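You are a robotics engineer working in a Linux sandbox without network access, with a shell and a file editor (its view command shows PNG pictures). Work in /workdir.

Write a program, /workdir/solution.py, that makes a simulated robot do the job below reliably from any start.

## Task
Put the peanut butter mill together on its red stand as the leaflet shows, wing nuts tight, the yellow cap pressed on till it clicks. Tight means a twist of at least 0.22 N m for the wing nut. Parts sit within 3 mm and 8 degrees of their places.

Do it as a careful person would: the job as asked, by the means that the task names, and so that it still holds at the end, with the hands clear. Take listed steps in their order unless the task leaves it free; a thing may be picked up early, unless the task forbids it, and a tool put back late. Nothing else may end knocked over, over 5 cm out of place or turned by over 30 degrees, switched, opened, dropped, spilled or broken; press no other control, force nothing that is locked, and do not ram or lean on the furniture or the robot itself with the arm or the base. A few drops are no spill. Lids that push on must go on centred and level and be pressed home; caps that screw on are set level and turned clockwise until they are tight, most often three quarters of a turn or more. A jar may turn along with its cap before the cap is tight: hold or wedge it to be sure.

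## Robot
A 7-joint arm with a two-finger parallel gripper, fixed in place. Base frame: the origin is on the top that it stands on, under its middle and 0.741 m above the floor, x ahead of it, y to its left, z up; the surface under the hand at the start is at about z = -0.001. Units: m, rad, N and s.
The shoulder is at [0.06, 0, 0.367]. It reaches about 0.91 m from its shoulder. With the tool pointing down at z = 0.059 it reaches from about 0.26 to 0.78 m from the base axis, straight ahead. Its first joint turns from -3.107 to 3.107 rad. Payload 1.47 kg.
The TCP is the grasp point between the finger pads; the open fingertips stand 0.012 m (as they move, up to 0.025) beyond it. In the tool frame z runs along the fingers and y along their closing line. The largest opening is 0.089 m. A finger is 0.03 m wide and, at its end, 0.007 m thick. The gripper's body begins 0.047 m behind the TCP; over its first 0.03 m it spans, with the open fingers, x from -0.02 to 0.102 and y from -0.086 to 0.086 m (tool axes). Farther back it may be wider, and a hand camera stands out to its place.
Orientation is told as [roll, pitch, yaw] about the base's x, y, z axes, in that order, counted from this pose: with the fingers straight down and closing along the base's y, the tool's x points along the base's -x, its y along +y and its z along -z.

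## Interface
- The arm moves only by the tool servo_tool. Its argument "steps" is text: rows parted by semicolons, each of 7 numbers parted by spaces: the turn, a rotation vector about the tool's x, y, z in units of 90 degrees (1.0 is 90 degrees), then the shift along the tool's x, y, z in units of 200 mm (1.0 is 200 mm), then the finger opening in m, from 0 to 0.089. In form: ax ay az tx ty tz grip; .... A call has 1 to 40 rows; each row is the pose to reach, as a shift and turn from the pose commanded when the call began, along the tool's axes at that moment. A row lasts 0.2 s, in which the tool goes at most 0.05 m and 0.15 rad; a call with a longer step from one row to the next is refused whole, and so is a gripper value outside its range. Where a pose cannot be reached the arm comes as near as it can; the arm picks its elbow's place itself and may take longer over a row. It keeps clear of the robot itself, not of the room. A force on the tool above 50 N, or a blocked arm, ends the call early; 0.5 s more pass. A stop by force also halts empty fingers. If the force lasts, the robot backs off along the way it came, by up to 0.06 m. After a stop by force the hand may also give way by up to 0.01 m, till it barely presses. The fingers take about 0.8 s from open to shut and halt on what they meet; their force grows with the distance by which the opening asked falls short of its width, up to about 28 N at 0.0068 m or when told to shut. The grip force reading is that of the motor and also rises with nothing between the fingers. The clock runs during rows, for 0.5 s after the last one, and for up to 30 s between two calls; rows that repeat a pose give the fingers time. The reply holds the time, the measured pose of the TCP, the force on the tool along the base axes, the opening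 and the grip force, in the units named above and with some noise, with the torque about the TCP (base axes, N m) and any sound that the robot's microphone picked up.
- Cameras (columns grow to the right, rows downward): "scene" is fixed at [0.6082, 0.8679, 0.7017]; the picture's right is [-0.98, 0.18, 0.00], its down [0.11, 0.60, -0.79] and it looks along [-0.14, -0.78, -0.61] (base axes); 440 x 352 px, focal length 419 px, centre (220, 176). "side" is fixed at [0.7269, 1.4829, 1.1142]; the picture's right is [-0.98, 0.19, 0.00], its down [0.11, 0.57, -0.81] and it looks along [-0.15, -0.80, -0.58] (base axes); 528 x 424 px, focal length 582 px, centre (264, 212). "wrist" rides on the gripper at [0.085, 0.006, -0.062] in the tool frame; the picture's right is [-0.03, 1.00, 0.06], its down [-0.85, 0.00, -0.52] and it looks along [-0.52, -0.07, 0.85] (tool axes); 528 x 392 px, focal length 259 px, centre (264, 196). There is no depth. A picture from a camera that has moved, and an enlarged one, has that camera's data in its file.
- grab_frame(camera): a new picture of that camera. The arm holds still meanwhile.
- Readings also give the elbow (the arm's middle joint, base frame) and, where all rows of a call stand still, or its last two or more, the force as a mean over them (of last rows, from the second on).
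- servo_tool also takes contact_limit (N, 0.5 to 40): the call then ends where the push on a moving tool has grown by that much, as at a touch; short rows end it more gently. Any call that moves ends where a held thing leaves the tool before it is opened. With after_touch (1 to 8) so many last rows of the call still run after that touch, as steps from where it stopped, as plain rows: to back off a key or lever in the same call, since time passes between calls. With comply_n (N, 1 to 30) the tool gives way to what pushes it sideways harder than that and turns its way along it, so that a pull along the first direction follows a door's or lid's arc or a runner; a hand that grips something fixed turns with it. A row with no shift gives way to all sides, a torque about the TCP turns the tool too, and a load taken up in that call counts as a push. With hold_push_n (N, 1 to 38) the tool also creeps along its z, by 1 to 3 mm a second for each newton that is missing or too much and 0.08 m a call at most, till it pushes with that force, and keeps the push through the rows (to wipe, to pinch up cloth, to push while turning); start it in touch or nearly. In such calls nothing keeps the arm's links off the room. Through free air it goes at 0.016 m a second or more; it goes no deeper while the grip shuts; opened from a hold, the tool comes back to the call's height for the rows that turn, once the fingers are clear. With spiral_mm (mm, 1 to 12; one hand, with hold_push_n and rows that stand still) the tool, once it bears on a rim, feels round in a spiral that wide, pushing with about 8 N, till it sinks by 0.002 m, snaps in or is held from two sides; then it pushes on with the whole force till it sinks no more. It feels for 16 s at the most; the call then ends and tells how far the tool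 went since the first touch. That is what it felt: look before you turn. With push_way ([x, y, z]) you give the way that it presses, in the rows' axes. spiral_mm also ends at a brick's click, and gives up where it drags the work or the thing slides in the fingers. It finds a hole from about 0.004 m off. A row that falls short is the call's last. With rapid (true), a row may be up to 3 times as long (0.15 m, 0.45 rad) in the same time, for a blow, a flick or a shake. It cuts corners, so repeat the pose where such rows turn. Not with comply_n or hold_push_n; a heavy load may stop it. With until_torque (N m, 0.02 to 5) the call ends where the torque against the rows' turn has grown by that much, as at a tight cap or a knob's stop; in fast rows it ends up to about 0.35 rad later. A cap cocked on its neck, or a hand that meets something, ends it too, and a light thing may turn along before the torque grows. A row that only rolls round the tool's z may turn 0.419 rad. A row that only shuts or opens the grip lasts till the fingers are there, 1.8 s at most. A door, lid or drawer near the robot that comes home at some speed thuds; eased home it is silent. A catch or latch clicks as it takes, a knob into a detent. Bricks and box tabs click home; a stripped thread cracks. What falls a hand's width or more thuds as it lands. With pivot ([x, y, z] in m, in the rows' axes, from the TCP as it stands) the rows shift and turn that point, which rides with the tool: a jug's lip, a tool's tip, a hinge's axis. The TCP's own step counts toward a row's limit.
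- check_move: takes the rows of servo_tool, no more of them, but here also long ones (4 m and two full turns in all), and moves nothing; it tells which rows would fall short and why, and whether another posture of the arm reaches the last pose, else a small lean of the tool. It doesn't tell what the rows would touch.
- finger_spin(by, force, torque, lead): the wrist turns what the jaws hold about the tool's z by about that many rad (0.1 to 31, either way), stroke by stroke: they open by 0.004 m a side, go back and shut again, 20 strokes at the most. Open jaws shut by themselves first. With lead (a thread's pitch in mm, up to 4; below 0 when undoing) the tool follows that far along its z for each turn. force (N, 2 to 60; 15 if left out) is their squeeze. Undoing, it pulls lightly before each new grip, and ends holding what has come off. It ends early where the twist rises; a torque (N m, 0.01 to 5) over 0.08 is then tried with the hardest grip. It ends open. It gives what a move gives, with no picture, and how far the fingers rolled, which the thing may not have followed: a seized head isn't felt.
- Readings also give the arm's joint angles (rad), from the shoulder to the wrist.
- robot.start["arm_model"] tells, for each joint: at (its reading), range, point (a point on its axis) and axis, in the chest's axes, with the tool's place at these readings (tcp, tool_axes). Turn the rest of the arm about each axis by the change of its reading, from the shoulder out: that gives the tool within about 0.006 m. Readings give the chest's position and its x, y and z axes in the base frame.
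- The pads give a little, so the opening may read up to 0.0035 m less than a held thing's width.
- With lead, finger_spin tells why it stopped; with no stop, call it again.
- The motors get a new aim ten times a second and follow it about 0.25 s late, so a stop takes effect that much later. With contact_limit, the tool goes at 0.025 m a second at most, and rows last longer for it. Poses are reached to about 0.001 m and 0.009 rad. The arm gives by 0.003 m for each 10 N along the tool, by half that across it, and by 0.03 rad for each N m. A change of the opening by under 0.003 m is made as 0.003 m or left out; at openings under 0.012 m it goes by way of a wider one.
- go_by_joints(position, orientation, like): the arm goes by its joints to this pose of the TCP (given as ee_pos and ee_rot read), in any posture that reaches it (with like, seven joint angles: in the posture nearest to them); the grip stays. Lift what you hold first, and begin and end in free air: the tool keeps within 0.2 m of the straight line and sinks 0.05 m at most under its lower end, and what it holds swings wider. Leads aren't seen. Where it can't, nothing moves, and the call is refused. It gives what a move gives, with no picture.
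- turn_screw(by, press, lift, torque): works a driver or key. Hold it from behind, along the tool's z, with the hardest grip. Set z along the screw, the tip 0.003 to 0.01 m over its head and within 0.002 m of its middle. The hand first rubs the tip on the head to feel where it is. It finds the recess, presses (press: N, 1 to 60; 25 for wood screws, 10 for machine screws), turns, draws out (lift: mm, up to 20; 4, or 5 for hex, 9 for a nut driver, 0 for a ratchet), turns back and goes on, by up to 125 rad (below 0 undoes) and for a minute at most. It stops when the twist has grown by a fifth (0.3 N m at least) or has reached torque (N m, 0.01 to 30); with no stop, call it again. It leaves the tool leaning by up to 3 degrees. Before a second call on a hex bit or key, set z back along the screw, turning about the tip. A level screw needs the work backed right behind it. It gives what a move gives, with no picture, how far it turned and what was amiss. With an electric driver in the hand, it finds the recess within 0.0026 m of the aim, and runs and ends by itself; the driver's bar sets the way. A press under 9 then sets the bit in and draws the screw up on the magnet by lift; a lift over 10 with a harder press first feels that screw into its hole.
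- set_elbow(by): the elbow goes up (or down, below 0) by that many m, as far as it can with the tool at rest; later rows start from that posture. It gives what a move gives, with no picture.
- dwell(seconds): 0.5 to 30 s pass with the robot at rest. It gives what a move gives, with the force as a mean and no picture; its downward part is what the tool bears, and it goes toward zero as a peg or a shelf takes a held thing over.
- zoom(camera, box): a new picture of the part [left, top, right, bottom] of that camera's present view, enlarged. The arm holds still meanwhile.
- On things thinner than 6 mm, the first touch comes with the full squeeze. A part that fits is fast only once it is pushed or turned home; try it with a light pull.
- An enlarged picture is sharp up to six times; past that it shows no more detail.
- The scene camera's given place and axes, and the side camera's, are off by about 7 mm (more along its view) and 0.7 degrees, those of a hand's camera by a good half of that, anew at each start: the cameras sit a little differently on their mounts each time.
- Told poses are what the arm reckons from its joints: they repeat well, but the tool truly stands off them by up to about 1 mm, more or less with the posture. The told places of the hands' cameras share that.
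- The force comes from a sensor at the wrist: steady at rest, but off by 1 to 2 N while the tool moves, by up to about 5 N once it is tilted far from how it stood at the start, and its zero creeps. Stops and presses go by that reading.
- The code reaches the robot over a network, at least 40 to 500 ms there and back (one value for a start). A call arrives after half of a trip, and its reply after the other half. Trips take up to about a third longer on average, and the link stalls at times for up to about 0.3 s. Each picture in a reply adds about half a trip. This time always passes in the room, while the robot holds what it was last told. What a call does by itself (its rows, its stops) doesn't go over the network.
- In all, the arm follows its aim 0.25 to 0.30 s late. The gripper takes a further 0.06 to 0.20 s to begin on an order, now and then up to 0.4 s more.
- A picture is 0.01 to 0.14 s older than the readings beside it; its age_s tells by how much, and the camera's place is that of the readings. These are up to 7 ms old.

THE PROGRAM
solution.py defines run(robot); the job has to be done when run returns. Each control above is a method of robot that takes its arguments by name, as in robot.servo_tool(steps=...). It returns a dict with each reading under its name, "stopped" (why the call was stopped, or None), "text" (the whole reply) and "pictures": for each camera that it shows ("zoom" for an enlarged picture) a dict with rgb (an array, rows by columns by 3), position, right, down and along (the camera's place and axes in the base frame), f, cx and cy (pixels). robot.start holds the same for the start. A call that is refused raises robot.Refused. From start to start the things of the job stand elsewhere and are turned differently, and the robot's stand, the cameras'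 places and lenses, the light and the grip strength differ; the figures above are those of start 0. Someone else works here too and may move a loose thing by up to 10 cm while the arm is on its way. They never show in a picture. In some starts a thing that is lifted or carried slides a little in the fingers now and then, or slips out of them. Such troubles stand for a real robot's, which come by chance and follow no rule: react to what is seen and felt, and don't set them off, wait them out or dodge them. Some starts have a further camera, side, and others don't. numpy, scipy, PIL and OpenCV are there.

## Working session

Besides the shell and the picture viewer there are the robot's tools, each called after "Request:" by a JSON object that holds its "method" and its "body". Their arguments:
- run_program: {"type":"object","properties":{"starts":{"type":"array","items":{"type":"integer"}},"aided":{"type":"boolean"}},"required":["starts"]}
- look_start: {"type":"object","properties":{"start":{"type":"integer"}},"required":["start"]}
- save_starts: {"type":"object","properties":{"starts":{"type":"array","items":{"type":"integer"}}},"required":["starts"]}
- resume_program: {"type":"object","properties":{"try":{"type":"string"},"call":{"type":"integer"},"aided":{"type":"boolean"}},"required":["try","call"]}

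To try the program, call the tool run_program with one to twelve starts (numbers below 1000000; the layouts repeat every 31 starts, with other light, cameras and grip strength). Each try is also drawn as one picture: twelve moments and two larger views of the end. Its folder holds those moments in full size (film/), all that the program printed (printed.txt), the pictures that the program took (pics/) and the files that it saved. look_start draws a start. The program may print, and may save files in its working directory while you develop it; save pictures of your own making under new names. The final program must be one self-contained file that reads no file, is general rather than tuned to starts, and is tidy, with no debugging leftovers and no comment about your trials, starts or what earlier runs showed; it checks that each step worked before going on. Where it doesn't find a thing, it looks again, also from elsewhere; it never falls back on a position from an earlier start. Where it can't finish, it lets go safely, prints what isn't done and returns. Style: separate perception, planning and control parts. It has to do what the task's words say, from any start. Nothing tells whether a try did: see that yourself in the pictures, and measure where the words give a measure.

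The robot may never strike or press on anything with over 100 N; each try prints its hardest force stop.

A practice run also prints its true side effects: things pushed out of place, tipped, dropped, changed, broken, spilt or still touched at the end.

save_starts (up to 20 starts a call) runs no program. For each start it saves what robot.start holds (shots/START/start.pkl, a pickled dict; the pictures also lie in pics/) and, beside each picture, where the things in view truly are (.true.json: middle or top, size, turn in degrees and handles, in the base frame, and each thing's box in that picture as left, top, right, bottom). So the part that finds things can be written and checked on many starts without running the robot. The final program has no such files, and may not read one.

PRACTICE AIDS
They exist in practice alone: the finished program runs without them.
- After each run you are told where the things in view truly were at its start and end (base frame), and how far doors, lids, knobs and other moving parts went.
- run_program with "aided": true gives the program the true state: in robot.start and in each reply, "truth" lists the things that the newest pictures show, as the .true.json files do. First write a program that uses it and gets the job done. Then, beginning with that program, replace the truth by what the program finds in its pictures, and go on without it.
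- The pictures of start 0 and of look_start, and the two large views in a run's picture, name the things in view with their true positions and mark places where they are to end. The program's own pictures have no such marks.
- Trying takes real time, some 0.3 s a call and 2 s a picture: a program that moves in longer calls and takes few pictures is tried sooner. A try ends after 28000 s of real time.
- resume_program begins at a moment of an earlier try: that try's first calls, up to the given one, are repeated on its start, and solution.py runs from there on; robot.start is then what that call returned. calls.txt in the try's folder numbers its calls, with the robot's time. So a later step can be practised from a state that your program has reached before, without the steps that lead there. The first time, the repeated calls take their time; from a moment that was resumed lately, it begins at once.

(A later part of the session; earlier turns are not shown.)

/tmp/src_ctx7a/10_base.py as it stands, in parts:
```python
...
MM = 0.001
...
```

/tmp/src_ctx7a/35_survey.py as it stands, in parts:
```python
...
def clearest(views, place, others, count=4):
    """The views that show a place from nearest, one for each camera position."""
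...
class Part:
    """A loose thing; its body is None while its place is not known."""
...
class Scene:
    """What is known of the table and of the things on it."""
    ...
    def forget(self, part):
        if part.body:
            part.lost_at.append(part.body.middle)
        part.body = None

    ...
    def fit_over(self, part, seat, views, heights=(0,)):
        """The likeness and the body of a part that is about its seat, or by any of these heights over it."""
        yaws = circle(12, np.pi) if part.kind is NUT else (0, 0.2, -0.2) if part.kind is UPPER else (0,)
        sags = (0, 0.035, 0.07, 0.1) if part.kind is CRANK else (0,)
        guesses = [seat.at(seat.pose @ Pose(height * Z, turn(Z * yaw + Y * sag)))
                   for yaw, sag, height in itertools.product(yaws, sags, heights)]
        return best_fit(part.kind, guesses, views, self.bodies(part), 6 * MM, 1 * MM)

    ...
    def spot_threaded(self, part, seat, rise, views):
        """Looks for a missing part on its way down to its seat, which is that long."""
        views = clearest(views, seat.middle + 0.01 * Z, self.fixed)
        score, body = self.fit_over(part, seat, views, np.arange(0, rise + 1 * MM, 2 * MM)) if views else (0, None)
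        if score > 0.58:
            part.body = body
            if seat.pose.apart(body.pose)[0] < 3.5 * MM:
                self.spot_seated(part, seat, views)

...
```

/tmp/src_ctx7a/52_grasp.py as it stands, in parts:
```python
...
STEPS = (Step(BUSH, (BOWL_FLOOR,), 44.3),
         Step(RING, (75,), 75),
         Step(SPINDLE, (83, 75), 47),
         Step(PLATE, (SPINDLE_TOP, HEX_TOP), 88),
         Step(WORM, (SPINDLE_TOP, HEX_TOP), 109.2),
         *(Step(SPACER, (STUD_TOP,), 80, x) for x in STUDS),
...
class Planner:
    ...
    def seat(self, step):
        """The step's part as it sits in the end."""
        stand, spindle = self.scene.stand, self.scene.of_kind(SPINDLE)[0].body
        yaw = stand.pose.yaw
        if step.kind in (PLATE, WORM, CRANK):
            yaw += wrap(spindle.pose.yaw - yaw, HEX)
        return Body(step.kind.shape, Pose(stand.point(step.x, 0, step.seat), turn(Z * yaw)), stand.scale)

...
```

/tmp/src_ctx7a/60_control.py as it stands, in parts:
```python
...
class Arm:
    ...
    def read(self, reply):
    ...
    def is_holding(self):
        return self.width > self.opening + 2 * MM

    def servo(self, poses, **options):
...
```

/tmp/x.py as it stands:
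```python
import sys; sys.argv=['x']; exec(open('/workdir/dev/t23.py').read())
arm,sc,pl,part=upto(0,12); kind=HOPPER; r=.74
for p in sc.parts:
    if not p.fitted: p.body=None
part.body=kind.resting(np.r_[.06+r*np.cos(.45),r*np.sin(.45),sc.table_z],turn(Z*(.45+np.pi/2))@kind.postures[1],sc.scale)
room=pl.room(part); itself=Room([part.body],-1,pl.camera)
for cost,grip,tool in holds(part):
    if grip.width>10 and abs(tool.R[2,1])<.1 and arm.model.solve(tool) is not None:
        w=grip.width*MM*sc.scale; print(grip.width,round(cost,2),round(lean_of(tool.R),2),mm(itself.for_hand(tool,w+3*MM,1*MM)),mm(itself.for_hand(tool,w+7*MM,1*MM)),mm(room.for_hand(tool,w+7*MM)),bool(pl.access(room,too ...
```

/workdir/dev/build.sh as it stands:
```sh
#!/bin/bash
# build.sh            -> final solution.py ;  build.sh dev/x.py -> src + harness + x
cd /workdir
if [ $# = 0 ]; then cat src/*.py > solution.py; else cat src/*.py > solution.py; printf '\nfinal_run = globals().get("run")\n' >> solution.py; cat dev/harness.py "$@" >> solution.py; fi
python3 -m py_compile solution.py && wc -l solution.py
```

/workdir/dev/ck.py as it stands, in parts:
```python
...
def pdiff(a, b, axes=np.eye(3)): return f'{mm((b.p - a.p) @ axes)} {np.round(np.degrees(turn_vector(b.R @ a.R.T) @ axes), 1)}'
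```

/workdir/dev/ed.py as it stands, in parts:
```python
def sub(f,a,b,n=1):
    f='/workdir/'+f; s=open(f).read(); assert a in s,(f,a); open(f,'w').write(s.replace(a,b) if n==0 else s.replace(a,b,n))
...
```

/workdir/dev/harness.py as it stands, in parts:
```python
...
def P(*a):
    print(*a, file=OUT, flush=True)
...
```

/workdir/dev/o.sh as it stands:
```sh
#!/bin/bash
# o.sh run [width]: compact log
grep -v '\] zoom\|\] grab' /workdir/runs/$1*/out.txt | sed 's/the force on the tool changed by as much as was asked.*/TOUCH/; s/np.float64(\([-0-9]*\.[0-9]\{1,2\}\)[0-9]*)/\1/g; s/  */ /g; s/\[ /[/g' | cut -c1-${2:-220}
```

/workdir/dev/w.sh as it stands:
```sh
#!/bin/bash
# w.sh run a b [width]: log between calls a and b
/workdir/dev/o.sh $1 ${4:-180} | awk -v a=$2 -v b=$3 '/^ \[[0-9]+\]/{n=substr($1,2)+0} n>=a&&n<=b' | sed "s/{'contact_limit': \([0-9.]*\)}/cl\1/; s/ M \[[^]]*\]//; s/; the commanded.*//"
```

```bash
cd /workdir && cat > dev/e17.py <<'EOF'
# fault injection: the first look at every seat is declared a failure
_spy = spy
def spy(robot, job):
    _spy(robot, job)
    seen = set(); real = Scene.spot_seated
    def seated(s, part, seat, views):
        real(s, part, seat, views)
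        if id(part) not in seen and part.fitted:
            seen.add(id(part)); part.fitted = False; s.forget(part); P('INJECT')
    Scene.spot_seated = seated
    thr = Scene.spot_threaded
    def threaded(s, part, seat, rise, views):
        vs = clearest(views, seat.middle + 0.01 * Z, s.fixed)
        if vs:
            sc, b = s.fit_over(part, seat, vs, np.arange(0, rise + 1 * MM, 2 * MM))
            P('POS', part.kind.name, len(vs), round(sc, 2), pdiff(seat.pose, b.pose))
        else: P('POS', part.kind.name, 'no views', len(views))
        thr(s, part, seat, rise, views)
        step = [k for k, p in job.chosen.items() if p is part][0]
        nxt = [t for t in STEPS[STEPS.index(step) + 1:] if t.x == step.x][:1]
        for t in nxt if part.fitted else ():
            q = Part(t.kind); st = job.planner.seat(t); vs = clearest(views, st.middle + 0.01 * Z, s.fixed)
            if vs:
                sc, b = s.fit_over(q, st, vs, np.arange(0, t.rise * s.scale + 1 * MM, 2 * MM))
                P('NEG', q.kind.name, len(vs), round(sc, 2), pdiff(st.pose, b.pose))
    Scene.spot_threaded = threaded
EOF
dev/build.sh dev/ck.py dev/e13.py dev/e17.py
```

```text
2507 solution.py
```

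Request:
{"method": "run_program", "body": {"starts": [73,74], "aided": true}}

```text
start 73: the program ran to its end; ended at 1135 s after 851 calls; force stops 0; side effects: none; picture: runs/031_start73/film.png
truly, at the start (base frame, m): brass bush middle [0.709, 0.363, 0.012], turned -136.0 degrees; white thrust ring middle [0.527, 0.211, 0.001], turned -39.0 degrees; mill spindle middle [0.58, 0.258, 0.078], turned 61.0 degrees; toothed grinding plate middle [0.306, 0.176, 0.007], turned 8.0 degrees; feed worm middle [0.578, -0.011, 0.029], turned 137.0 degrees; red upper plate middle [0.353, -0.085, 0.01], turned 37.0 degrees; black spacer middle [0.568, -0.054, 0.006], turned 160.0 degrees; blue spring middle [0.155, -0.021, 0.005], turned 149.0 degrees; black spacer middle [0.445, -0.094, 0.006], turned 114.0 degrees; blue spring middle [0.459, 0.29, 0.005], turned -111.0 degrees; steel hopper middle [0.821, 0.349, 0.025], turned 166.0 degrees; mill crank middle [0.348, -0.19, 0.026], turned 21.0 degrees; wing nut middle [0.334, 0.11, 0.005], turned -65.0 degrees; wing nut middle [0.666, -0.03, 0.005], turned 88.0 degrees; yellow end cap middle [0.271, 0.044, 0.005], turned -161.0 degrees; spindle block middle [0.58, 0.258, 0.017], turned -128.0 degrees
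truly, at the end (base frame, m): brass bush middle [0.475, 0.067, 0.054], turned -85.0 degrees; white thrust ring middle [0.475, 0.067, 0.072], turned -67.0 degrees; mill spindle middle [0.475, 0.066, 0.118], turned 47.0 degrees; toothed grinding plate middle [0.475, 0.067, 0.091], turned 107.0 degrees; feed worm middle [0.475, 0.066, 0.132], turned 168.0 degrees; red upper plate middle [0.475, 0.067, 0.103], turned 47.0 degrees; black spacer middle [0.428, 0.017, 0.082], turned 42.0 degrees; black spacer middle [0.521, 0.118, 0.082], turned 160.0 degrees; blue spring middle [0.429, 0.017, 0.107], turned -139.0 degrees; steel hopper middle [0.475, 0.066, 0.133], turned 154.0 degrees; mill crank middle [0.44, 0.029, 0.189], turned -133.0 degrees; wing nut middle [0.521, 0.117, 0.125], turned -92.0 degrees; wing nut middle [0.429, 0.017, 0.125], turned -139.0 degrees; yellow end cap middle [0.474, 0.065, 0.192], turned -172.0 degrees; spindle block middle [0.58, 0.258, 0.017], turned -128.0 degrees
[73] Setback: the brass bush is not seen in its seat.
[114] Setback: the white ring is not seen in its seat.
[154] Setback: the spindle is not seen in its seat.
[199] Setback: the toothed plate is not seen in its seat.
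[239] Setback: the feed worm is not seen in its seat.
[266] Setback: the feed worm is not where it was.
[308] Setback: the black spacer is not seen in its seat.
[348] Setback: the black spacer is not seen in its seat.
[389] Setback: the upper plate is not seen in its seat.
[443] Setback: the blue spring is not seen in its seat.
[483] Setback: the blue spring is not seen in its seat.
[527] Setback: the wing nut is not seen in its seat.
[631] Setback: the wing nut is not seen in its seat.
[738] Setback: the hopper is not seen in its seat.
[778] Setback: the crank is not seen in its seat.
[819] Setback: the yellow cap is not seen in its seat.
[850] The mill is put together.
[850] calls 850 real 1301 cpu 111 sim 1135.1

start 74: the program ran to its end; ended at 1858 s after 955 calls; force stops 0; side effects: none; picture: runs/031_start74/film.png
truly, at the start (base frame, m): brass bush middle [0.278, 0.063, 0.013], turned 130.0 degrees; white thrust ring middle [0.586, 0.007, 0.002], turned -41.0 degrees; mill spindle middle [0.575, 0.197, 0.078], turned 70.0 degrees; toothed grinding plate middle [0.481, 0.134, 0.008], turned 44.0 degrees; feed worm middle [0.618, 0.044, 0.029], turned 53.0 degrees; red upper plate middle [0.273, -0.16, 0.01], turned -142.0 degrees; black spacer middle [0.308, -0.002, 0.007], turned 119.0 degrees; blue spring middle [0.508, 0.295, 0.006], turned -37.0 degrees; black spacer middle [0.516, -0.115, 0.007], turned 22.0 degrees; blue spring middle [0.771, 0.154, 0.006], turned 46.0 degrees; steel hopper middle [0.752, -0.027, 0.026], turned -108.0 degrees; mill crank middle [0.187, -0.011, 0.026], turned -22.0 degrees; wing nut middle [0.271, -0.355, 0.006], turned 27.0 degrees; wing nut middle [0.332, -0.293, 0.006], turned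 -82.0 degrees; yellow end cap middle [0.138, -0.169, 0.006], turned 98.0 degrees; spindle block middle [0.575, 0.197, 0.018], turned -118.0 degrees
truly, at the end (base frame, m): brass bush middle [0.402, -0.031, 0.054], turned 52.0 degrees; white thrust ring middle [0.402, -0.032, 0.072], turned 0.0 degrees; mill spindle middle [0.402, -0.032, 0.117], turned 41.0 degrees; toothed grinding plate middle [0.402, -0.032, 0.09], turned -20.0 degrees; feed worm middle [0.401, -0.032, 0.131], turned 41.0 degrees; red upper plate middle [0.402, -0.031, 0.102], turned -139.0 degrees; black spacer middle [0.351, -0.075, 0.082], turned -154.0 degrees; blue spring middle [0.351, -0.075, 0.106], turned -72.0 degrees; black spacer middle [0.454, 0.014, 0.082], turned 49.0 degrees; blue spring middle [0.454, 0.014, 0.106], turned -59.0 degrees; steel hopper middle [0.402, -0.031, 0.132], turned 174.0 degrees; mill crank middle [0.364, -0.065, 0.187], turned -139.0 degrees; wing nut middle [0.453, 0.014, 0.124], turned -161.0 degrees; wing nut middle [0.352, -0.075, 0.124], turned -53.0 degrees; yellow end cap middle [0.401, -0.032, 0.19], turned 155.0 degrees; leaflet middle [0.566, -0.291, 0.136], turned -135.0 degrees
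[69] Setback: the brass bush is not seen in its seat.
[109] Setback: the white ring is not seen in its seat.
[150] Setback: the spindle is not seen in its seat.
[183] Setback: the toothed plate slipped out of the fingers.
[227] Setback: the toothed plate is not seen in its seat.
[271] Setback: the feed worm is not seen in its seat.
[311] Setback: the black spacer is not seen in its seat.
[352] Setback: the black spacer is not seen in its seat.
[386] Setback: the upper plate is not seen in its seat.
[425] Setback: the blue spring is not seen in its seat.
[466] Setback: the blue spring is not seen in its seat.
[490] Setback: the arm did not get through.
[491] Setback: the wing nut slipped out of the fingers.
[529] Setback: the wing nut is not seen in its seat.
[727] Setback: the wing nut is not seen in its seat.
[819] Setback: the hopper is not seen in its seat.
[877] Setback: the crank is not seen in its seat.
[912] Setback: the yellow cap is not seen in its seat.
[943] The mill is put together.
[943] calls 943 real 2037 cpu 381 sim 1858.0
```

```bash
cd /workdir && for s in 73 74; do grep -h 'POS\|NEG\|PRINT' runs/031_start$s/out.txt | grep -v 'not seen in its' | cut -c1-120; echo; done; dev/w.sh 031_start74 480 492
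```

```text
POS brass bush 3 0.93 [0.5 0.3 2. ] [0. 0. 0.]
NEG white ring 3 0.11 [0.3 0.4 0. ] [ 0.  0. -0.]
POS white ring 2 0.73 [0.4 0.1 0. ] [0. 0. 0.]
POS spindle 3 0.88 [ 0.  -0.3  2. ] [ 0.   0.  -0.6]
NEG toothed plate 3 0.36 [ 0.2 -0.9  6. ] [0.  0.  1.4]
POS toothed plate 3 0.87 [ 1.  -0.3  2. ] [ 0.  0. -2.]
NEG feed worm 3 0.45 [ 0.5 -0.5  0. ] [ 0.   0.  -8.2]
POS feed worm 2 0.16 [ 4.7 -2.8 34. ] [0.  0.  0.3]
PRINT Setback: the feed worm is not where it was.
POS feed worm 3 0.83 [ 1.3 -0.3  2. ] [0.  0.  0.3]
NEG upper plate 3 0.22 [ 2.1 -4.4  0. ] [ 0.  0. -0.]
POS black spacer 3 0.84 [-0.3  0.2  2. ] [ 0.  0. -0.]
NEG blue spring 3 -0.13 [3.7 1.5 0. ] [ 0.  0. -0.]
POS black spacer 2 0.88 [0.4 0.3 2. ] [0. 0. 0.]
NEG blue spring 2 -0.18 [ 0.1 -4.6  0. ] [0. 0. 0.]
POS upper plate 3 0.79 [ 0.6 -0.1  2. ] [ 0.  0. -0.]
NEG hopper 3 0.32 [ 3.6 -0.1  0. ] [0. 0. 0.]
POS blue spring 3 0.88 [-0.8  0.   2. ] [ 0.  0. -0.]
NEG wing nut 3 0.18 [-3.4  3.7  0. ] [ 0.  0. 15.]
POS blue spring 2 0.88 [1.3 0.1 2. ] [ 0.  0. -0.]
NEG wing nut 2 0.24 [4.1 2.2 2. ] [ 0.   0.  44.5]
POS wing nut 3 0.86 [-0.  -0.1  2. ] [ 0.   0.  -0.4]
POS wing nut 3 0.82 [0.4 0.2 2. ] [  0.    0.  135.7]
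POS hopper 2 0.87 [ 0.4 -0.5  2. ] [ 0.  0. -0.]
POS crank 3 0.8 [-0.2 -0.8  2. ] [ 2.9 -2.7  0.2]
NEG yellow cap 3 0.18 [-1.7 -2.9  0. ] [0. 0. 0.]
POS yellow cap 2 0.94 [-1.5 -1.5  2. ] [0. 0. 0.]
PRINT The mill is put together.
PRINT calls 850 real 1301 cpu 111 sim 1135.1

POS brass bush 3 0.91 [0.2 0.7 0. ] [0. 0. 0.]
NEG white ring 3 0.04 [1.7 0.8 0. ] [0. 0. 0.]
POS white ring 2 0.94 [ 0.2 -0.4  0. ] [0. 0. 0.]
POS spindle 3 0.75 [-0.5 -0.1  0. ] [0.  0.  0.2]
NEG toothed plate 3 0.38 [ 1.5 -1.   0. ] [ 0.   0.  -7.7]
PRINT Setback: the toothed plate slipped out of the fingers.
POS toothed plate no views 0
POS toothed plate 2 0.86 [-0.8 -0.7  0. ] [0.  0.  2.5]
NEG feed worm 2 0.1 [-4.5  2.6 14. ] [0.  0.  0.1]
POS feed worm 3 0.67 [-1.2 -0.2  0. ] [0.  0.  0.4]
NEG upper plate 3 0.21 [-2.9  0.9 72. ] [0.  0.  0.1]
POS black spacer 3 0.77 [ 0.5 -0.   0. ] [ 0.  0. -0.]
NEG blue spring 3 -0.18 [ 4.9 -0.1  0. ] [ 0.  0. -0.]
POS black spacer 1 0.86 [0.3 0.2 0. ] [0. 0. 0.]
NEG blue spring 1 -0.38 [-3.2 -5.1  6. ] [0. 0. 0.]
POS upper plate 3 0.75 [-0.2 -0.1  0. ] [ 0.   0.  -0.3]
NEG hopper 3 0.33 [-2.4 -1.   0. ] [0. 0. 0.]
POS blue spring 3 0.88 [0.4 0.3 0. ] [0. 0. 0.]
NEG wing nut 3 0.18 [-2.9  5.   2. ] [  0.   0. 136.]
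POS blue spring 1 0.9 [1.6 0.3 2. ] [ 0.  0. -0.]
NEG wing nut 1 0.18 [ 2.  -4.4  0. ] [ 0.  0. -0.]
PRINT Setback: the arm did not get through.
PRINT Setback: the wing nut slipped out of the fingers.
POS wing nut no views 0
POS wing nut 3 0.54 [0.5 0.2 0. ] [  0.    0.  105.2]
POS wing nut 4 0.6 [0.1 0.2 0. ] [  0.    0.  104.7]
POS wing nut no views 0
POS wing nut 3 0.8 [0.8 0.3 0. ] [ 0.   0.  30.2]
POS hopper 3 0.9 [-0.4  0.8  0. ] [0. 0. 0.]
NEG crank 3 0.17 [0.  0.8 6. ] [ 2.7 -3.   0.2]
POS crank 1 0.68 [-1.2  0.2  0. ] [ 2.6 -3.  -0.5]
NEG yellow cap 2 -0.1 [-5.9  0.9  0. ] [0. 0. 0.]
POS yellow cap 3 0.76 [-1.5 -1.5  0. ] [0. 0. 0.]
PRINT The mill is put together.
PRINT calls 943 real 2037 cpu 381 sim 1858.0

 [483] dwell t961 {'seconds': 0.5} [435.3 -59.7 232.3] F [1.3 0.3 1.5] w 88.3 0.2 
 [484] servo t963 [435.3 -59.7 232.2] F [1.3 0.1 1.5] w 51.2 0.0 
 [485] go_by t967 [325. -294.5 95.4] F [0.5 0.2 0.2] w 51.2 0.1 
refit True [0.4 0.5 -0. ] [1.4 0.2 -0.1] [0.84 1. ] d[0.8 -0.1 -0.5] yaw -82.0 tilt 90
take [l0.00 y-123 c0.2 > l1.57 y-128 c0.1 =0.9] w38
 [487] servo t970 [325.5 -294.6 50.2] F [0.5 0. 0.7] w 51.2 0.1 
 [488] servo t972 cl5 [325. -294.4 24.9] F [0.5 0.2 0.3] w 51.2 0.0 
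 [489] servo t974 [325.1 -294.6 25.2] F [0.3 -0.1 0.5] w 35.5 27.5 
 [490] servo t976 [324.7 -295.7 94.6] F [0.7 0.4 0. ] w 21.1 1.7 stopped in row 5: the held thing left the tool
PRINT Setback: the arm did not get through.
 [491] go_by t980 [223.3 -443.1 101. ] F [0.5 0.3 0.7] w 0.0 22.7 
PRINT Setback: the wing nut slipped out of the fingers.
===== 10 wing nut call 491
SEARCH
 [492] servo t982 [223.4 -442.9 101. ] F [0.6 0.1 0.6] w 88.8 0.1 
```

```bash
cd /workdir && dev/w.sh 031_start74 529 727 | grep -v 'servo\|go_by' | cut -c1-150 | head -70; grep -n 'scale' runs/031_start7*/out.txt
```

```text
POS wing nut 3 0.54 [0.5 0.2 0. ] [0. 0. 105.2]
POS wing nut 4 0.6 [0.1 0.2 0. ] [0. 0. 104.7]
seated True [0.1 0.2 0. ] [0. 0. 104.7] [0.6 0.98] d[0.5 1.3 -1.4] yaw -35.0 tilt 0
found [452.6 12.9 131.4] 0.0 d[0.4 1.1 -1.4] yaw -35.0 tilt 0
MISSING wing nut
seated True [0.5 -0.2 0. ] [0. 0. -0.2] [0.88 0.96] d[0.4 1.1 -1.4] yaw -35.0 tilt 0
===== 11 wing nut call 650
 [651] dwell t1306 {'seconds': 0.5} [452.3 12.8 241.7] F [0.4 0.1 0. ] w 13.9 0.0 
SEARCH
POS wing nut no views 0
found [361.1 -293. 5.4] 121.0 d[0.9 -0. -0.4] yaw -83.0 tilt 121
refit True [-0.5 0.4 0. ] [0. -0. 0.3] [0.72 1. ] d[1.4 -0.5 -0.4] yaw -83.0 tilt 121
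take [l0.00 y-129 c0.2 > l-0.54 y0 c0.0 =2.4] w38
inhand True [0.6 0.1 -0.6] [-0. -0. 0.6] [0.84 1. ] d[0.7 -1.2 0.2] yaw 21.0 tilt 90
refit True [2.9 0.5 -0.1] [-6.8 18.3 0.3] [0.82 1. ] d[-0.4 0.3 -0.4] yaw 20.0 tilt 90
refit True [-1.1 0.2 -0. ] [0.1 -0.2 -1. ] [0.81 1. ] d[0.6 0.1 -0.4] yaw 20.0 tilt 90
take [l-0.04 y-90 c0.0 > l1.16 y92 c0.5 =1.1] w21.6
refit True [-4.6 10.2 -17.4] [-82.8 -35.4 4.5] [0.86 1. ] d[-0.5 0.1 0.3] yaw -66.0 tilt 0
refit True [-1.1 0.9 0. ] [0. 0. -0.6] [0.8 1. ] d[0.6 -0.8 0.3] yaw -66.0 tilt 0
take [l0.00 y-86 c0.0 > l0.00 y-4 c0.1 =0.2] w38
inhand True [-0.4 0.7 0. ] [-0. 0. 0.] [0.79 1. ] d[-0.1 0.4 -0.3] yaw 71.0 tilt 0
host [-0.7 -0.6 -0. ] [0.73 0.08]
gap -0.7 [0.4 -0.1] d[0.1 0.9 -0.7] yaw 71.0 tilt 0
seated True [1.4 0.4 0. ] [0. 0. 0.] [0.87 0.96] d[1.4 1.2 -1.4] yaw 71.0 tilt 0
INJECT
PRINT Setback: the wing nut is not seen in its seat.
===== 11 wing nut call 727
SEARCH
runs/031_start73/out.txt:56:scale 0.9493777739187624 stand [474.1  66.9  -3.6] -132.52359242715073
runs/031_start74/out.txt:56:scale 0.9349319956680049 stand [401.5 -31.7  -1.4] -138.90794882626923
```

```bash
cd /workdir && dev/w.sh 031_start73 236 290 | cut -c1-150 | head -50; cat src/50_plan.py
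```

```text
 [236] servo t268 cl5 [474.8 66.7 165.2] F [-0.4 -0.2 0.6] w 19.9 28.5 stopped in row 5: TOUCH
gap -0.2 [-0.1 0.3] d[2.4 0.5 0.7] yaw 167.0 tilt 0
 [237] servo t269 [474.8 66.7 165.1] F [0. -0.2 -0.1] w 26.9 0.0 
 [238] servo t271 [474.6 66.2 335.1] F [-0.2 -0.2 0.1] w 26.9 0.1 
seated True [1. -0.6 0. ] [0. 0. 0.5] [0.86 0.57] d[1.9 -0.9 0.6] yaw 167.0 tilt 0
INJECT
PRINT Setback: the feed worm is not seen in its seat.
===== 4 feed worm call 239
SEARCH
 [240] servo t273 [474.8 66.2 334.6] F [-0.3 -0.1 0.1] w 88.5 0.1 
 [241] go_by t276 [356.9 87.2 242.6] F [-0.4 -0.8 0.9] w 88.5 0.0 
 [248] go_by t279 [386.9 138.1 301.3] F [-0.2 -0.4 0.8] w 88.5 0.0 
 [249] go_by t281 [546.8 124.6 242.9] F [-1.2 -0.5 1.5] w 88.5 0.1 
 [256] go_by t286 [458.2 -30.2 242.5] F [-1. 0.2 -0.4] w 88.5 0.0 
POS feed worm 2 0.16 [4.7 -2.8 34. ] [0. 0. 0.3]
found [588.8 117. 12.3] 92.99974010419959 d[-112.8 -51. 119.7] yaw 167.0 tilt 0
 [263] servo t294 [458.2 -30.1 242.8] F [-0.8 0.1 -0.1] w 35.1 0.1 
 [264] go_by t296 [547. 42. 162.7] F [0.5 -0.2 0. ] w 35.1 0.2 
 [265] go_by t298 [577.5 92.8 103.5] F [0.6 -0.1 -0.3] w 35.1 0.1 
refit False [0. 0. 0.] [0. 0. 0.] [0.03 0.99] d[-112.8 -51. 119.7] yaw 167.0 tilt 0
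PRINT Setback: the feed worm is not where it was.
===== 4 feed worm call 266
SEARCH
 [267] servo t300 [577.5 93.8 102.9] F [0.6 -0.1 -0.1] w 88.5 0.0 
 [268] go_by t302 [577.6 94.4 203.7] F [0.6 0. -0.3] w 88.5 0.1 
 [269] go_by t303 [544.4 111.3 343.5] F [-0.5 0.3 -0.4] w 88.5 0.0 
 [276] go_by t306 [609. 113.5 342.8] F [-1.4 -0.4 0.7] w 88.5 0.1 
 [283] go_by t310 [550. 138.1 343.1] F [-0.6 -0.7 1.1] w 88.5 0.0 
POS feed worm 3 0.83 [1.3 -0.3 2. ] [0. 0. 0.3]
seated True [0.8 -0.3 0. ] [0. 0. 0.5] [0.8 0.57] d[1.9 -0.9 0.6] yaw 167.0 tilt 0
NEG upper plate 3 0.22 [2.1 -4.4 0. ] [0. 0. -0.]
found [474.9 66.6 131.4] 0.0 d[1.1 -0.6 0.6] yaw 167.0 tilt 0
===== 5 black spacer call 289
 [290] dwell t318 {'seconds': 0.5} [549.6 138.4 343. ] F [-0.7 -0.6 0.9] w 88.5 0.1 
# =============================================================================
# Planning: the arm's reach, the hand's room, routes and grasps
# =============================================================================

class ArmModel:
    """Forward and inverse kinematics from the model that the robot tells."""

    def __init__(self, start):
        model = start["arm_model"]
        chest = Pose(np.array(start["chest position"]),
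                     turn(turn_vector(np.array(start["chest axes"]).T)))
        self.home = np.array(model["at"])
        self.low, self.high = np.array(model["range"]).T + [[0.06], [-0.06]]
        self.low[3] = 0.52
        self.low[6] += 0.12
        self.high[6] -= 0.12
        self.points = chest.apply(np.array(model["point"]))
        self.axes = unit(np.array(model["axis"]) @ chest.R.T)
        self.tool = chest @ Pose(np.array(model["tcp"]),
                                 turn(turn_vector(np.array(model["tool_axes"]).T)))
        self.shoulder = self.points[0]

    def forward(self, joints):
        """The tool's pose, and a point on each joint's axis and that axis."""
        link, points, axes = Pose(), [], []
        for point, axis, angle in zip(self.points, self.axes, joints - self.home):
            points.append(link.apply(point))
            axes.append(link.R @ axis)
            rotation = turn(axis * angle)
            link = link @ Pose(point - rotation @ point, rotation)
        return link @ self.tool, np.array(points), np.array(axes)

    def bearing(self, point):
        return heading(point - self.shoulder)

    def span(self, point):
        return norm((point - self.shoulder)[..., :2])

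    def awkwardness(self, joints):
        """Grows from 0 to 1 as a joint nears its limit or the wrist straightens, and on as that bends up."""
        slack = min((joints - self.low).min(), (self.high - joints).min(), joints[5])
        return np.clip(1 - slack / 0.3, 0, 1.5)

    def solve(self, pose):
        """Joint angles for the pose, with the elbow up and little twist in the arm, or None."""
        wrist = pose.p - 0.25 * pose.R[:, 2]
        if norm(wrist - self.shoulder) > 0.725:
            return None
        bearing = self.bearing(wrist)
        roll = wrap(bearing - heading(pose.R[:, 1]) - np.pi / 2)
        wrist_down = self.settle(pose, [bearing, 0.2, 0, 1.8, 0, 0.9, roll], afresh=True)
        if wrist_down is not None and abs(wrist_down[4]) < 2:
            return wrist_down
        wrist_up = self.settle(pose, [bearing, 0.7, 0, 2.4, 0, -1.2, roll], afresh=True)
        return wrist_up if wrist_up is not None and abs(wrist_up[4]) < 1.1 else wrist_down

    def settle(self, pose, seed, afresh=False):
        """Joint angles for the pose that are near the seed, or None."""
        joints = np.array(seed, float)
        twist = np.array([0, 0, 1.0, 0, 0.6, 0, 0])
        for round_ in range(40):
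            tool, points, axes = self.forward(joints)
            error = np.r_[pose.p - tool.p, 0.3 * cv2.Rodrigues(pose.R @ tool.R.T)[0].ravel()]
            if round_ > 8 * afresh and np.abs(error).max() < 1e-4:
                break
            rates = np.vstack([np.cross(axes, tool.p - points).T, 0.3 * axes.T])
            ease = -0.7 * twist * joints * (round_ < 8)
            step = ease + rates.T @ np.linalg.solve(rates @ rates.T + 1e-5 * np.eye(6), error - rates @ ease)
            joints += step / max(1.0, np.abs(step).max() / 0.4)
        else:
            return None
        if afresh:
            joints[6] = wrap(joints[6])
        return joints if self.allows(joints, points) else None

    def allows(self, joints, points):
        return ((joints > self.low) & (joints < self.high)).all() and norm((points[3] - CAMERA_POST)[:2]) > 0.11


PAD_HALF = 16 * MM
FULL_OPENING = 89 * MM


def fingertip(opening):
    """How far the fingertips stand beyond the TCP."""
    return np.interp(opening / MM, (0, 10, 20, 30, 40, 55, 70, 89),
                     (24.4, 25.2, 25.4, 25.1, 24.2, 22.1, 18.7, 12.1)) * MM


@lru_cache(maxsize=None)
def finger_boxes(opening_mm):
    """The fingers and their links as boxes in the tool frame (mm)."""
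    y, tip = opening_mm / 2, fingertip(opening_mm * MM) / MM
    one = [(-16, 16, y, y + 7.5, tip - 41, tip), (-9, 9, y + 7, y + 15, tip - 45, tip - 8),
           (-14.5, 14.5, min(y + 4, 22), y + 19, -50, tip - 40), (-7, 7, y + 17, y + 35, -70, tip - 46),
           (-7, 7, y + 30, min(y + 52, 87), -95, tip - 58)]
    return np.array(one + [(x0, x1, -y1, -y0, z0, z1) for x0, x1, y0, y1, z0, z1 in one])


@lru_cache(maxsize=None)
def finger_shape(opening_mm):
    return Shape(*(box(*b, step=20) for b in finger_boxes(opening_mm)), box(-26, 26, -53, 53, -90, -47, step=20))


class Room:
    """Tells how much room the hand, the arm and a held thing have among some bodies."""

    def __init__(self, bodies, table_z, camera):
        self.points = np.vstack([b.skin for b in bodies])
        self.tree = cKDTree(self.points)
        self.table_z = table_z
        x, y, z = camera.apply(-16 * MM * Z) / MM
        self.bulk = np.array([(-26, 26, -53, 53, -85, -47), (-37, 37, -53, 53, -150, -85),
                              (-58, -33, -18, 18, -121, -82), (30, x, y - 12, y + 12, -130, z - 5),
                              (x - 19, x + 19, y - 17, y + 17, z - 19, z + 19), (-44, 44, -58, 58, -300, -150)])

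    def hand_boxes(self, opening):
        """The middles and half sizes of the hand's boxes, and how much bigger each one counts."""
        fingers = finger_boxes(round(opening / MM))
        boxes = np.vstack([fingers, self.bulk]) * MM
        spare = np.r_[np.zeros(len(fingers)), np.full(len(self.bulk), 3 * MM)]
        return (boxes[:, ::2] + boxes[:, 1::2]) / 2, (boxes[:, 1::2] - boxes[:, ::2]) / 2, spare

    def over_table(self, tool, opening):
        """How high each of the hand's boxes is over the table."""
        middles, halves, spare = self.hand_boxes(opening)
        return tool.apply(middles)[:, 2] - halves @ np.abs(tool.R[2]) - spare - self.table_z

    def for_hand(self, tool, opening, enough=0.03):
        """The least gap round the hand; the fingers may come as near to the table as they like."""
        heights = self.over_table(tool, opening)
        if heights.min() < 0:
            return heights.min()
        middles, halves, spare = self.hand_boxes(opening)
        centres, gap = tool.apply(middles), min(enough, heights[spare > 0].min())
        nearest = self.tree.query(centres, distance_upper_bound=0.25)[0] - norm(halves) - spare
        for k in np.argsort(nearest):
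            if nearest[k] > gap or gap < 0:
                break
            near = self.tree.query_ball_point(centres[k], norm(halves[k]) + gap + spare[k] + 1e-6)
            out = np.abs(tool.local(self.points[near]) - middles[k]) - halves[k]
            gap = min(gap, (norm(np.maximum(out, 0)) + np.minimum(out.max(1), 0)).min() - spare[k])
        return gap

    def for_points(self, points, enough=0.03):
        return min(enough, self.tree.query(points, distance_upper_bound=enough)[0].min())

    def for_arm(self, joint_points, enough=0.03):
        thickness = 0.075
        return self.for_points(np.linspace(joint_points[3], joint_points[5], 8), enough + thickness) - thickness


def even_legs(model, a, b, tipping, depth=4):
    """Postures from a on to b between which the tool does not dip, nor tip by more than that; or None."""
    first, last = model.forward(a)[0], model.forward(b)[0]

    def evened(share):
        tool = model.forward(a + share * (b - a))[0]
        up = unit(first.R[2] + share * (last.R[2] - first.R[2]))
        height = max(tool.p[2], first.p[2] + share * (last.p[2] - first.p[2]))
        pose = Pose(np.r_[tool.p[:2], height], between(tool.R @ up, Z) @ tool.R)
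        return pose, max(np.divide(tool.apart(pose), (0.04, tipping)))

    if max(evened(share)[1] for share in (0.25, 0.5, 0.75)) < 1:
        return [b]
    halfway = model.settle(evened(0.5)[0], (a + b) / 2) if depth else None
    before = halfway is not None and even_legs(model, a, halfway, tipping, depth - 1)
    after = before and even_legs(model, halfway, b, tipping, depth - 1)
    return before + after if after else None


def plan_route(model, room, start, goal, opening, load=None):
    """Postures that lead from start to goal in straight joint moves through free air, or None.

    The load is a held body, placed in the tool frame; it is kept as steady as the way allows.
    """
    def gap(joints):
        tool, points, _ = model.forward(joints)
        gaps = [room.for_hand(tool, opening), room.for_arm(points),
                tool.apply(fingertip(opening) * Z)[2] - room.table_z]
        if load is not None:
            skin = tool.apply(load.skin[::5])
            gaps += [room.for_points(skin), skin[:, 2].min() - room.table_z]
        return min(gaps)

    def detours(joints):
        tool = model.forward(joints)[0]
        inner = model.shoulder + 0.42 * towards(model.bearing(tool.p))
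        places = [np.r_[(tool.p + inner)[:2] / 2, 0.33], np.r_[inner[:2], 0.47], tool.p + 0.1 * Z, tool.p + 0.22 * Z,
                  *(tool.p + 0.06 * Z + 0.06 * towards(circle(6)))]
        options = [model.settle(Pose(place, tool.R), joints) for place in places]
        options.append(model.solve(Pose(places[1], leaning(model.bearing(tool.p), 0.4))))
        return [option for option in options if option is not None and gap(option) > 0.01]

    def length(a, b):
        return np.abs(b - a) @ [0.6, 0.6, 0.4, 0.5, 0.25, 0.3, 0.15]

    @lru_cache(maxsize=None)
    def free_legs(a, b, tipping, margin):
        legs = even_legs(model, nodes[a], nodes[b], tipping) or ([nodes[b]] if tipping > 1 else [])
        postures = [p + share * (q - p) for p, q in zip([nodes[a], *legs], legs)
                    for share in spaced(length(p, q), 0.035, 2)]
        for k in np.argsort(np.arange(len(postures)) % 4):
            need = min(margin, 0.7 * gaps[a] + 0.002 * k, 0.7 * gaps[b] + 0.002 * (len(postures) - 1 - k))
            if gap(postures[k]) < need:
                return []
        return legs

    nodes = np.array([start, goal, *detours(start), *detours(goal)])
    gaps = [gap(node) for node in nodes]
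    for tipping, margin in ((0.12, 0.025), (0.12, 0.012), (0.3, 0.012), (3, 0.006)):
        costs = 0.2 + length(nodes[:, None], nodes)
        while (onward := dijkstra(costs, indices=1, return_predecessors=True)[1])[0] >= 0:
            node, route = 0, []
            while node != 1 and (legs := free_legs(node, onward[node], tipping if load else 3, margin)):
                node, route = onward[node], route + legs
            if node == 1:
                return route
            costs[node, onward[node]] = costs[onward[node], node] = np.inf
    return None
```

```bash
cd /workdir && cat > /tmp/e.py <<'EOF'
exec(open('dev/ed.py').read())
sub('src/60_control.py', "        return self.width > self.opening + 2 * MM\n", "        return self.width > self.opening + 2 * MM and \"left the tool\" not in (self.stopped or \"\")\n")
sub('src/35_survey.py', "if score > 0.58:", "if score > 0.54:")
EOF
python3 /tmp/e.py; grep -h 'left the tool' runs/0[23]*/out.txt | sed 's/.* w /w /' | cut -c1-150; dev/build.sh dev/ck.py dev/e13.py; df -h /workdir | tail -1; du -sh runs
```

```text
w 0.0 16.2 heard: thud | stopped: the held thing left the tool; the commanded pose is now the measured one
w 0.0 16.5 stopped in row 5: the held thing left the tool; the commanded pose is now the measured one
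w 0.0 12.5 stopped: the held thing left the tool; the commanded pose is now the measured one
w 0.0 16.2 stopped in row 3: the held thing left the tool; the commanded pose is now the measured one
w 0.0 20.0 stopped in row 4: the held thing left the tool; the commanded pose is now the measured one
w 0.0 22.6 stopped in row 5: the held thing left the tool; the commanded pose is now the measured one
w 0.0 20.4 stopped in row 5: the held thing left the tool; the commanded pose is now the measured one
w 0.0 23.0 heard: thud | stopped: the held thing left the tool; the commanded pose is now the measured one
w 0.0 19.5 stopped in row 5: the held thing left the tool; the commanded pose is now the measured one
w 0.0 22.7 stopped in row 8: the held thing left the tool; the commanded pose is now the measured one
w 0.0 23.2 stopped in row 5: the held thing left the tool; the commanded pose is now the measured one
w 0.0 19.2 stopped in row 5: the held thing left the tool; the commanded pose is now the measured one
w 0.0 15.7 heard: thud | stopped: the held thing left the tool; the commanded pose is now the measured one
w 21.1 1.7 stopped in row 5: the held thing left the tool; the commanded pose is now the measured one
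2481 solution.py
/dev/vda        252G  5.2G   77G   7% /
3.6G	runs
```

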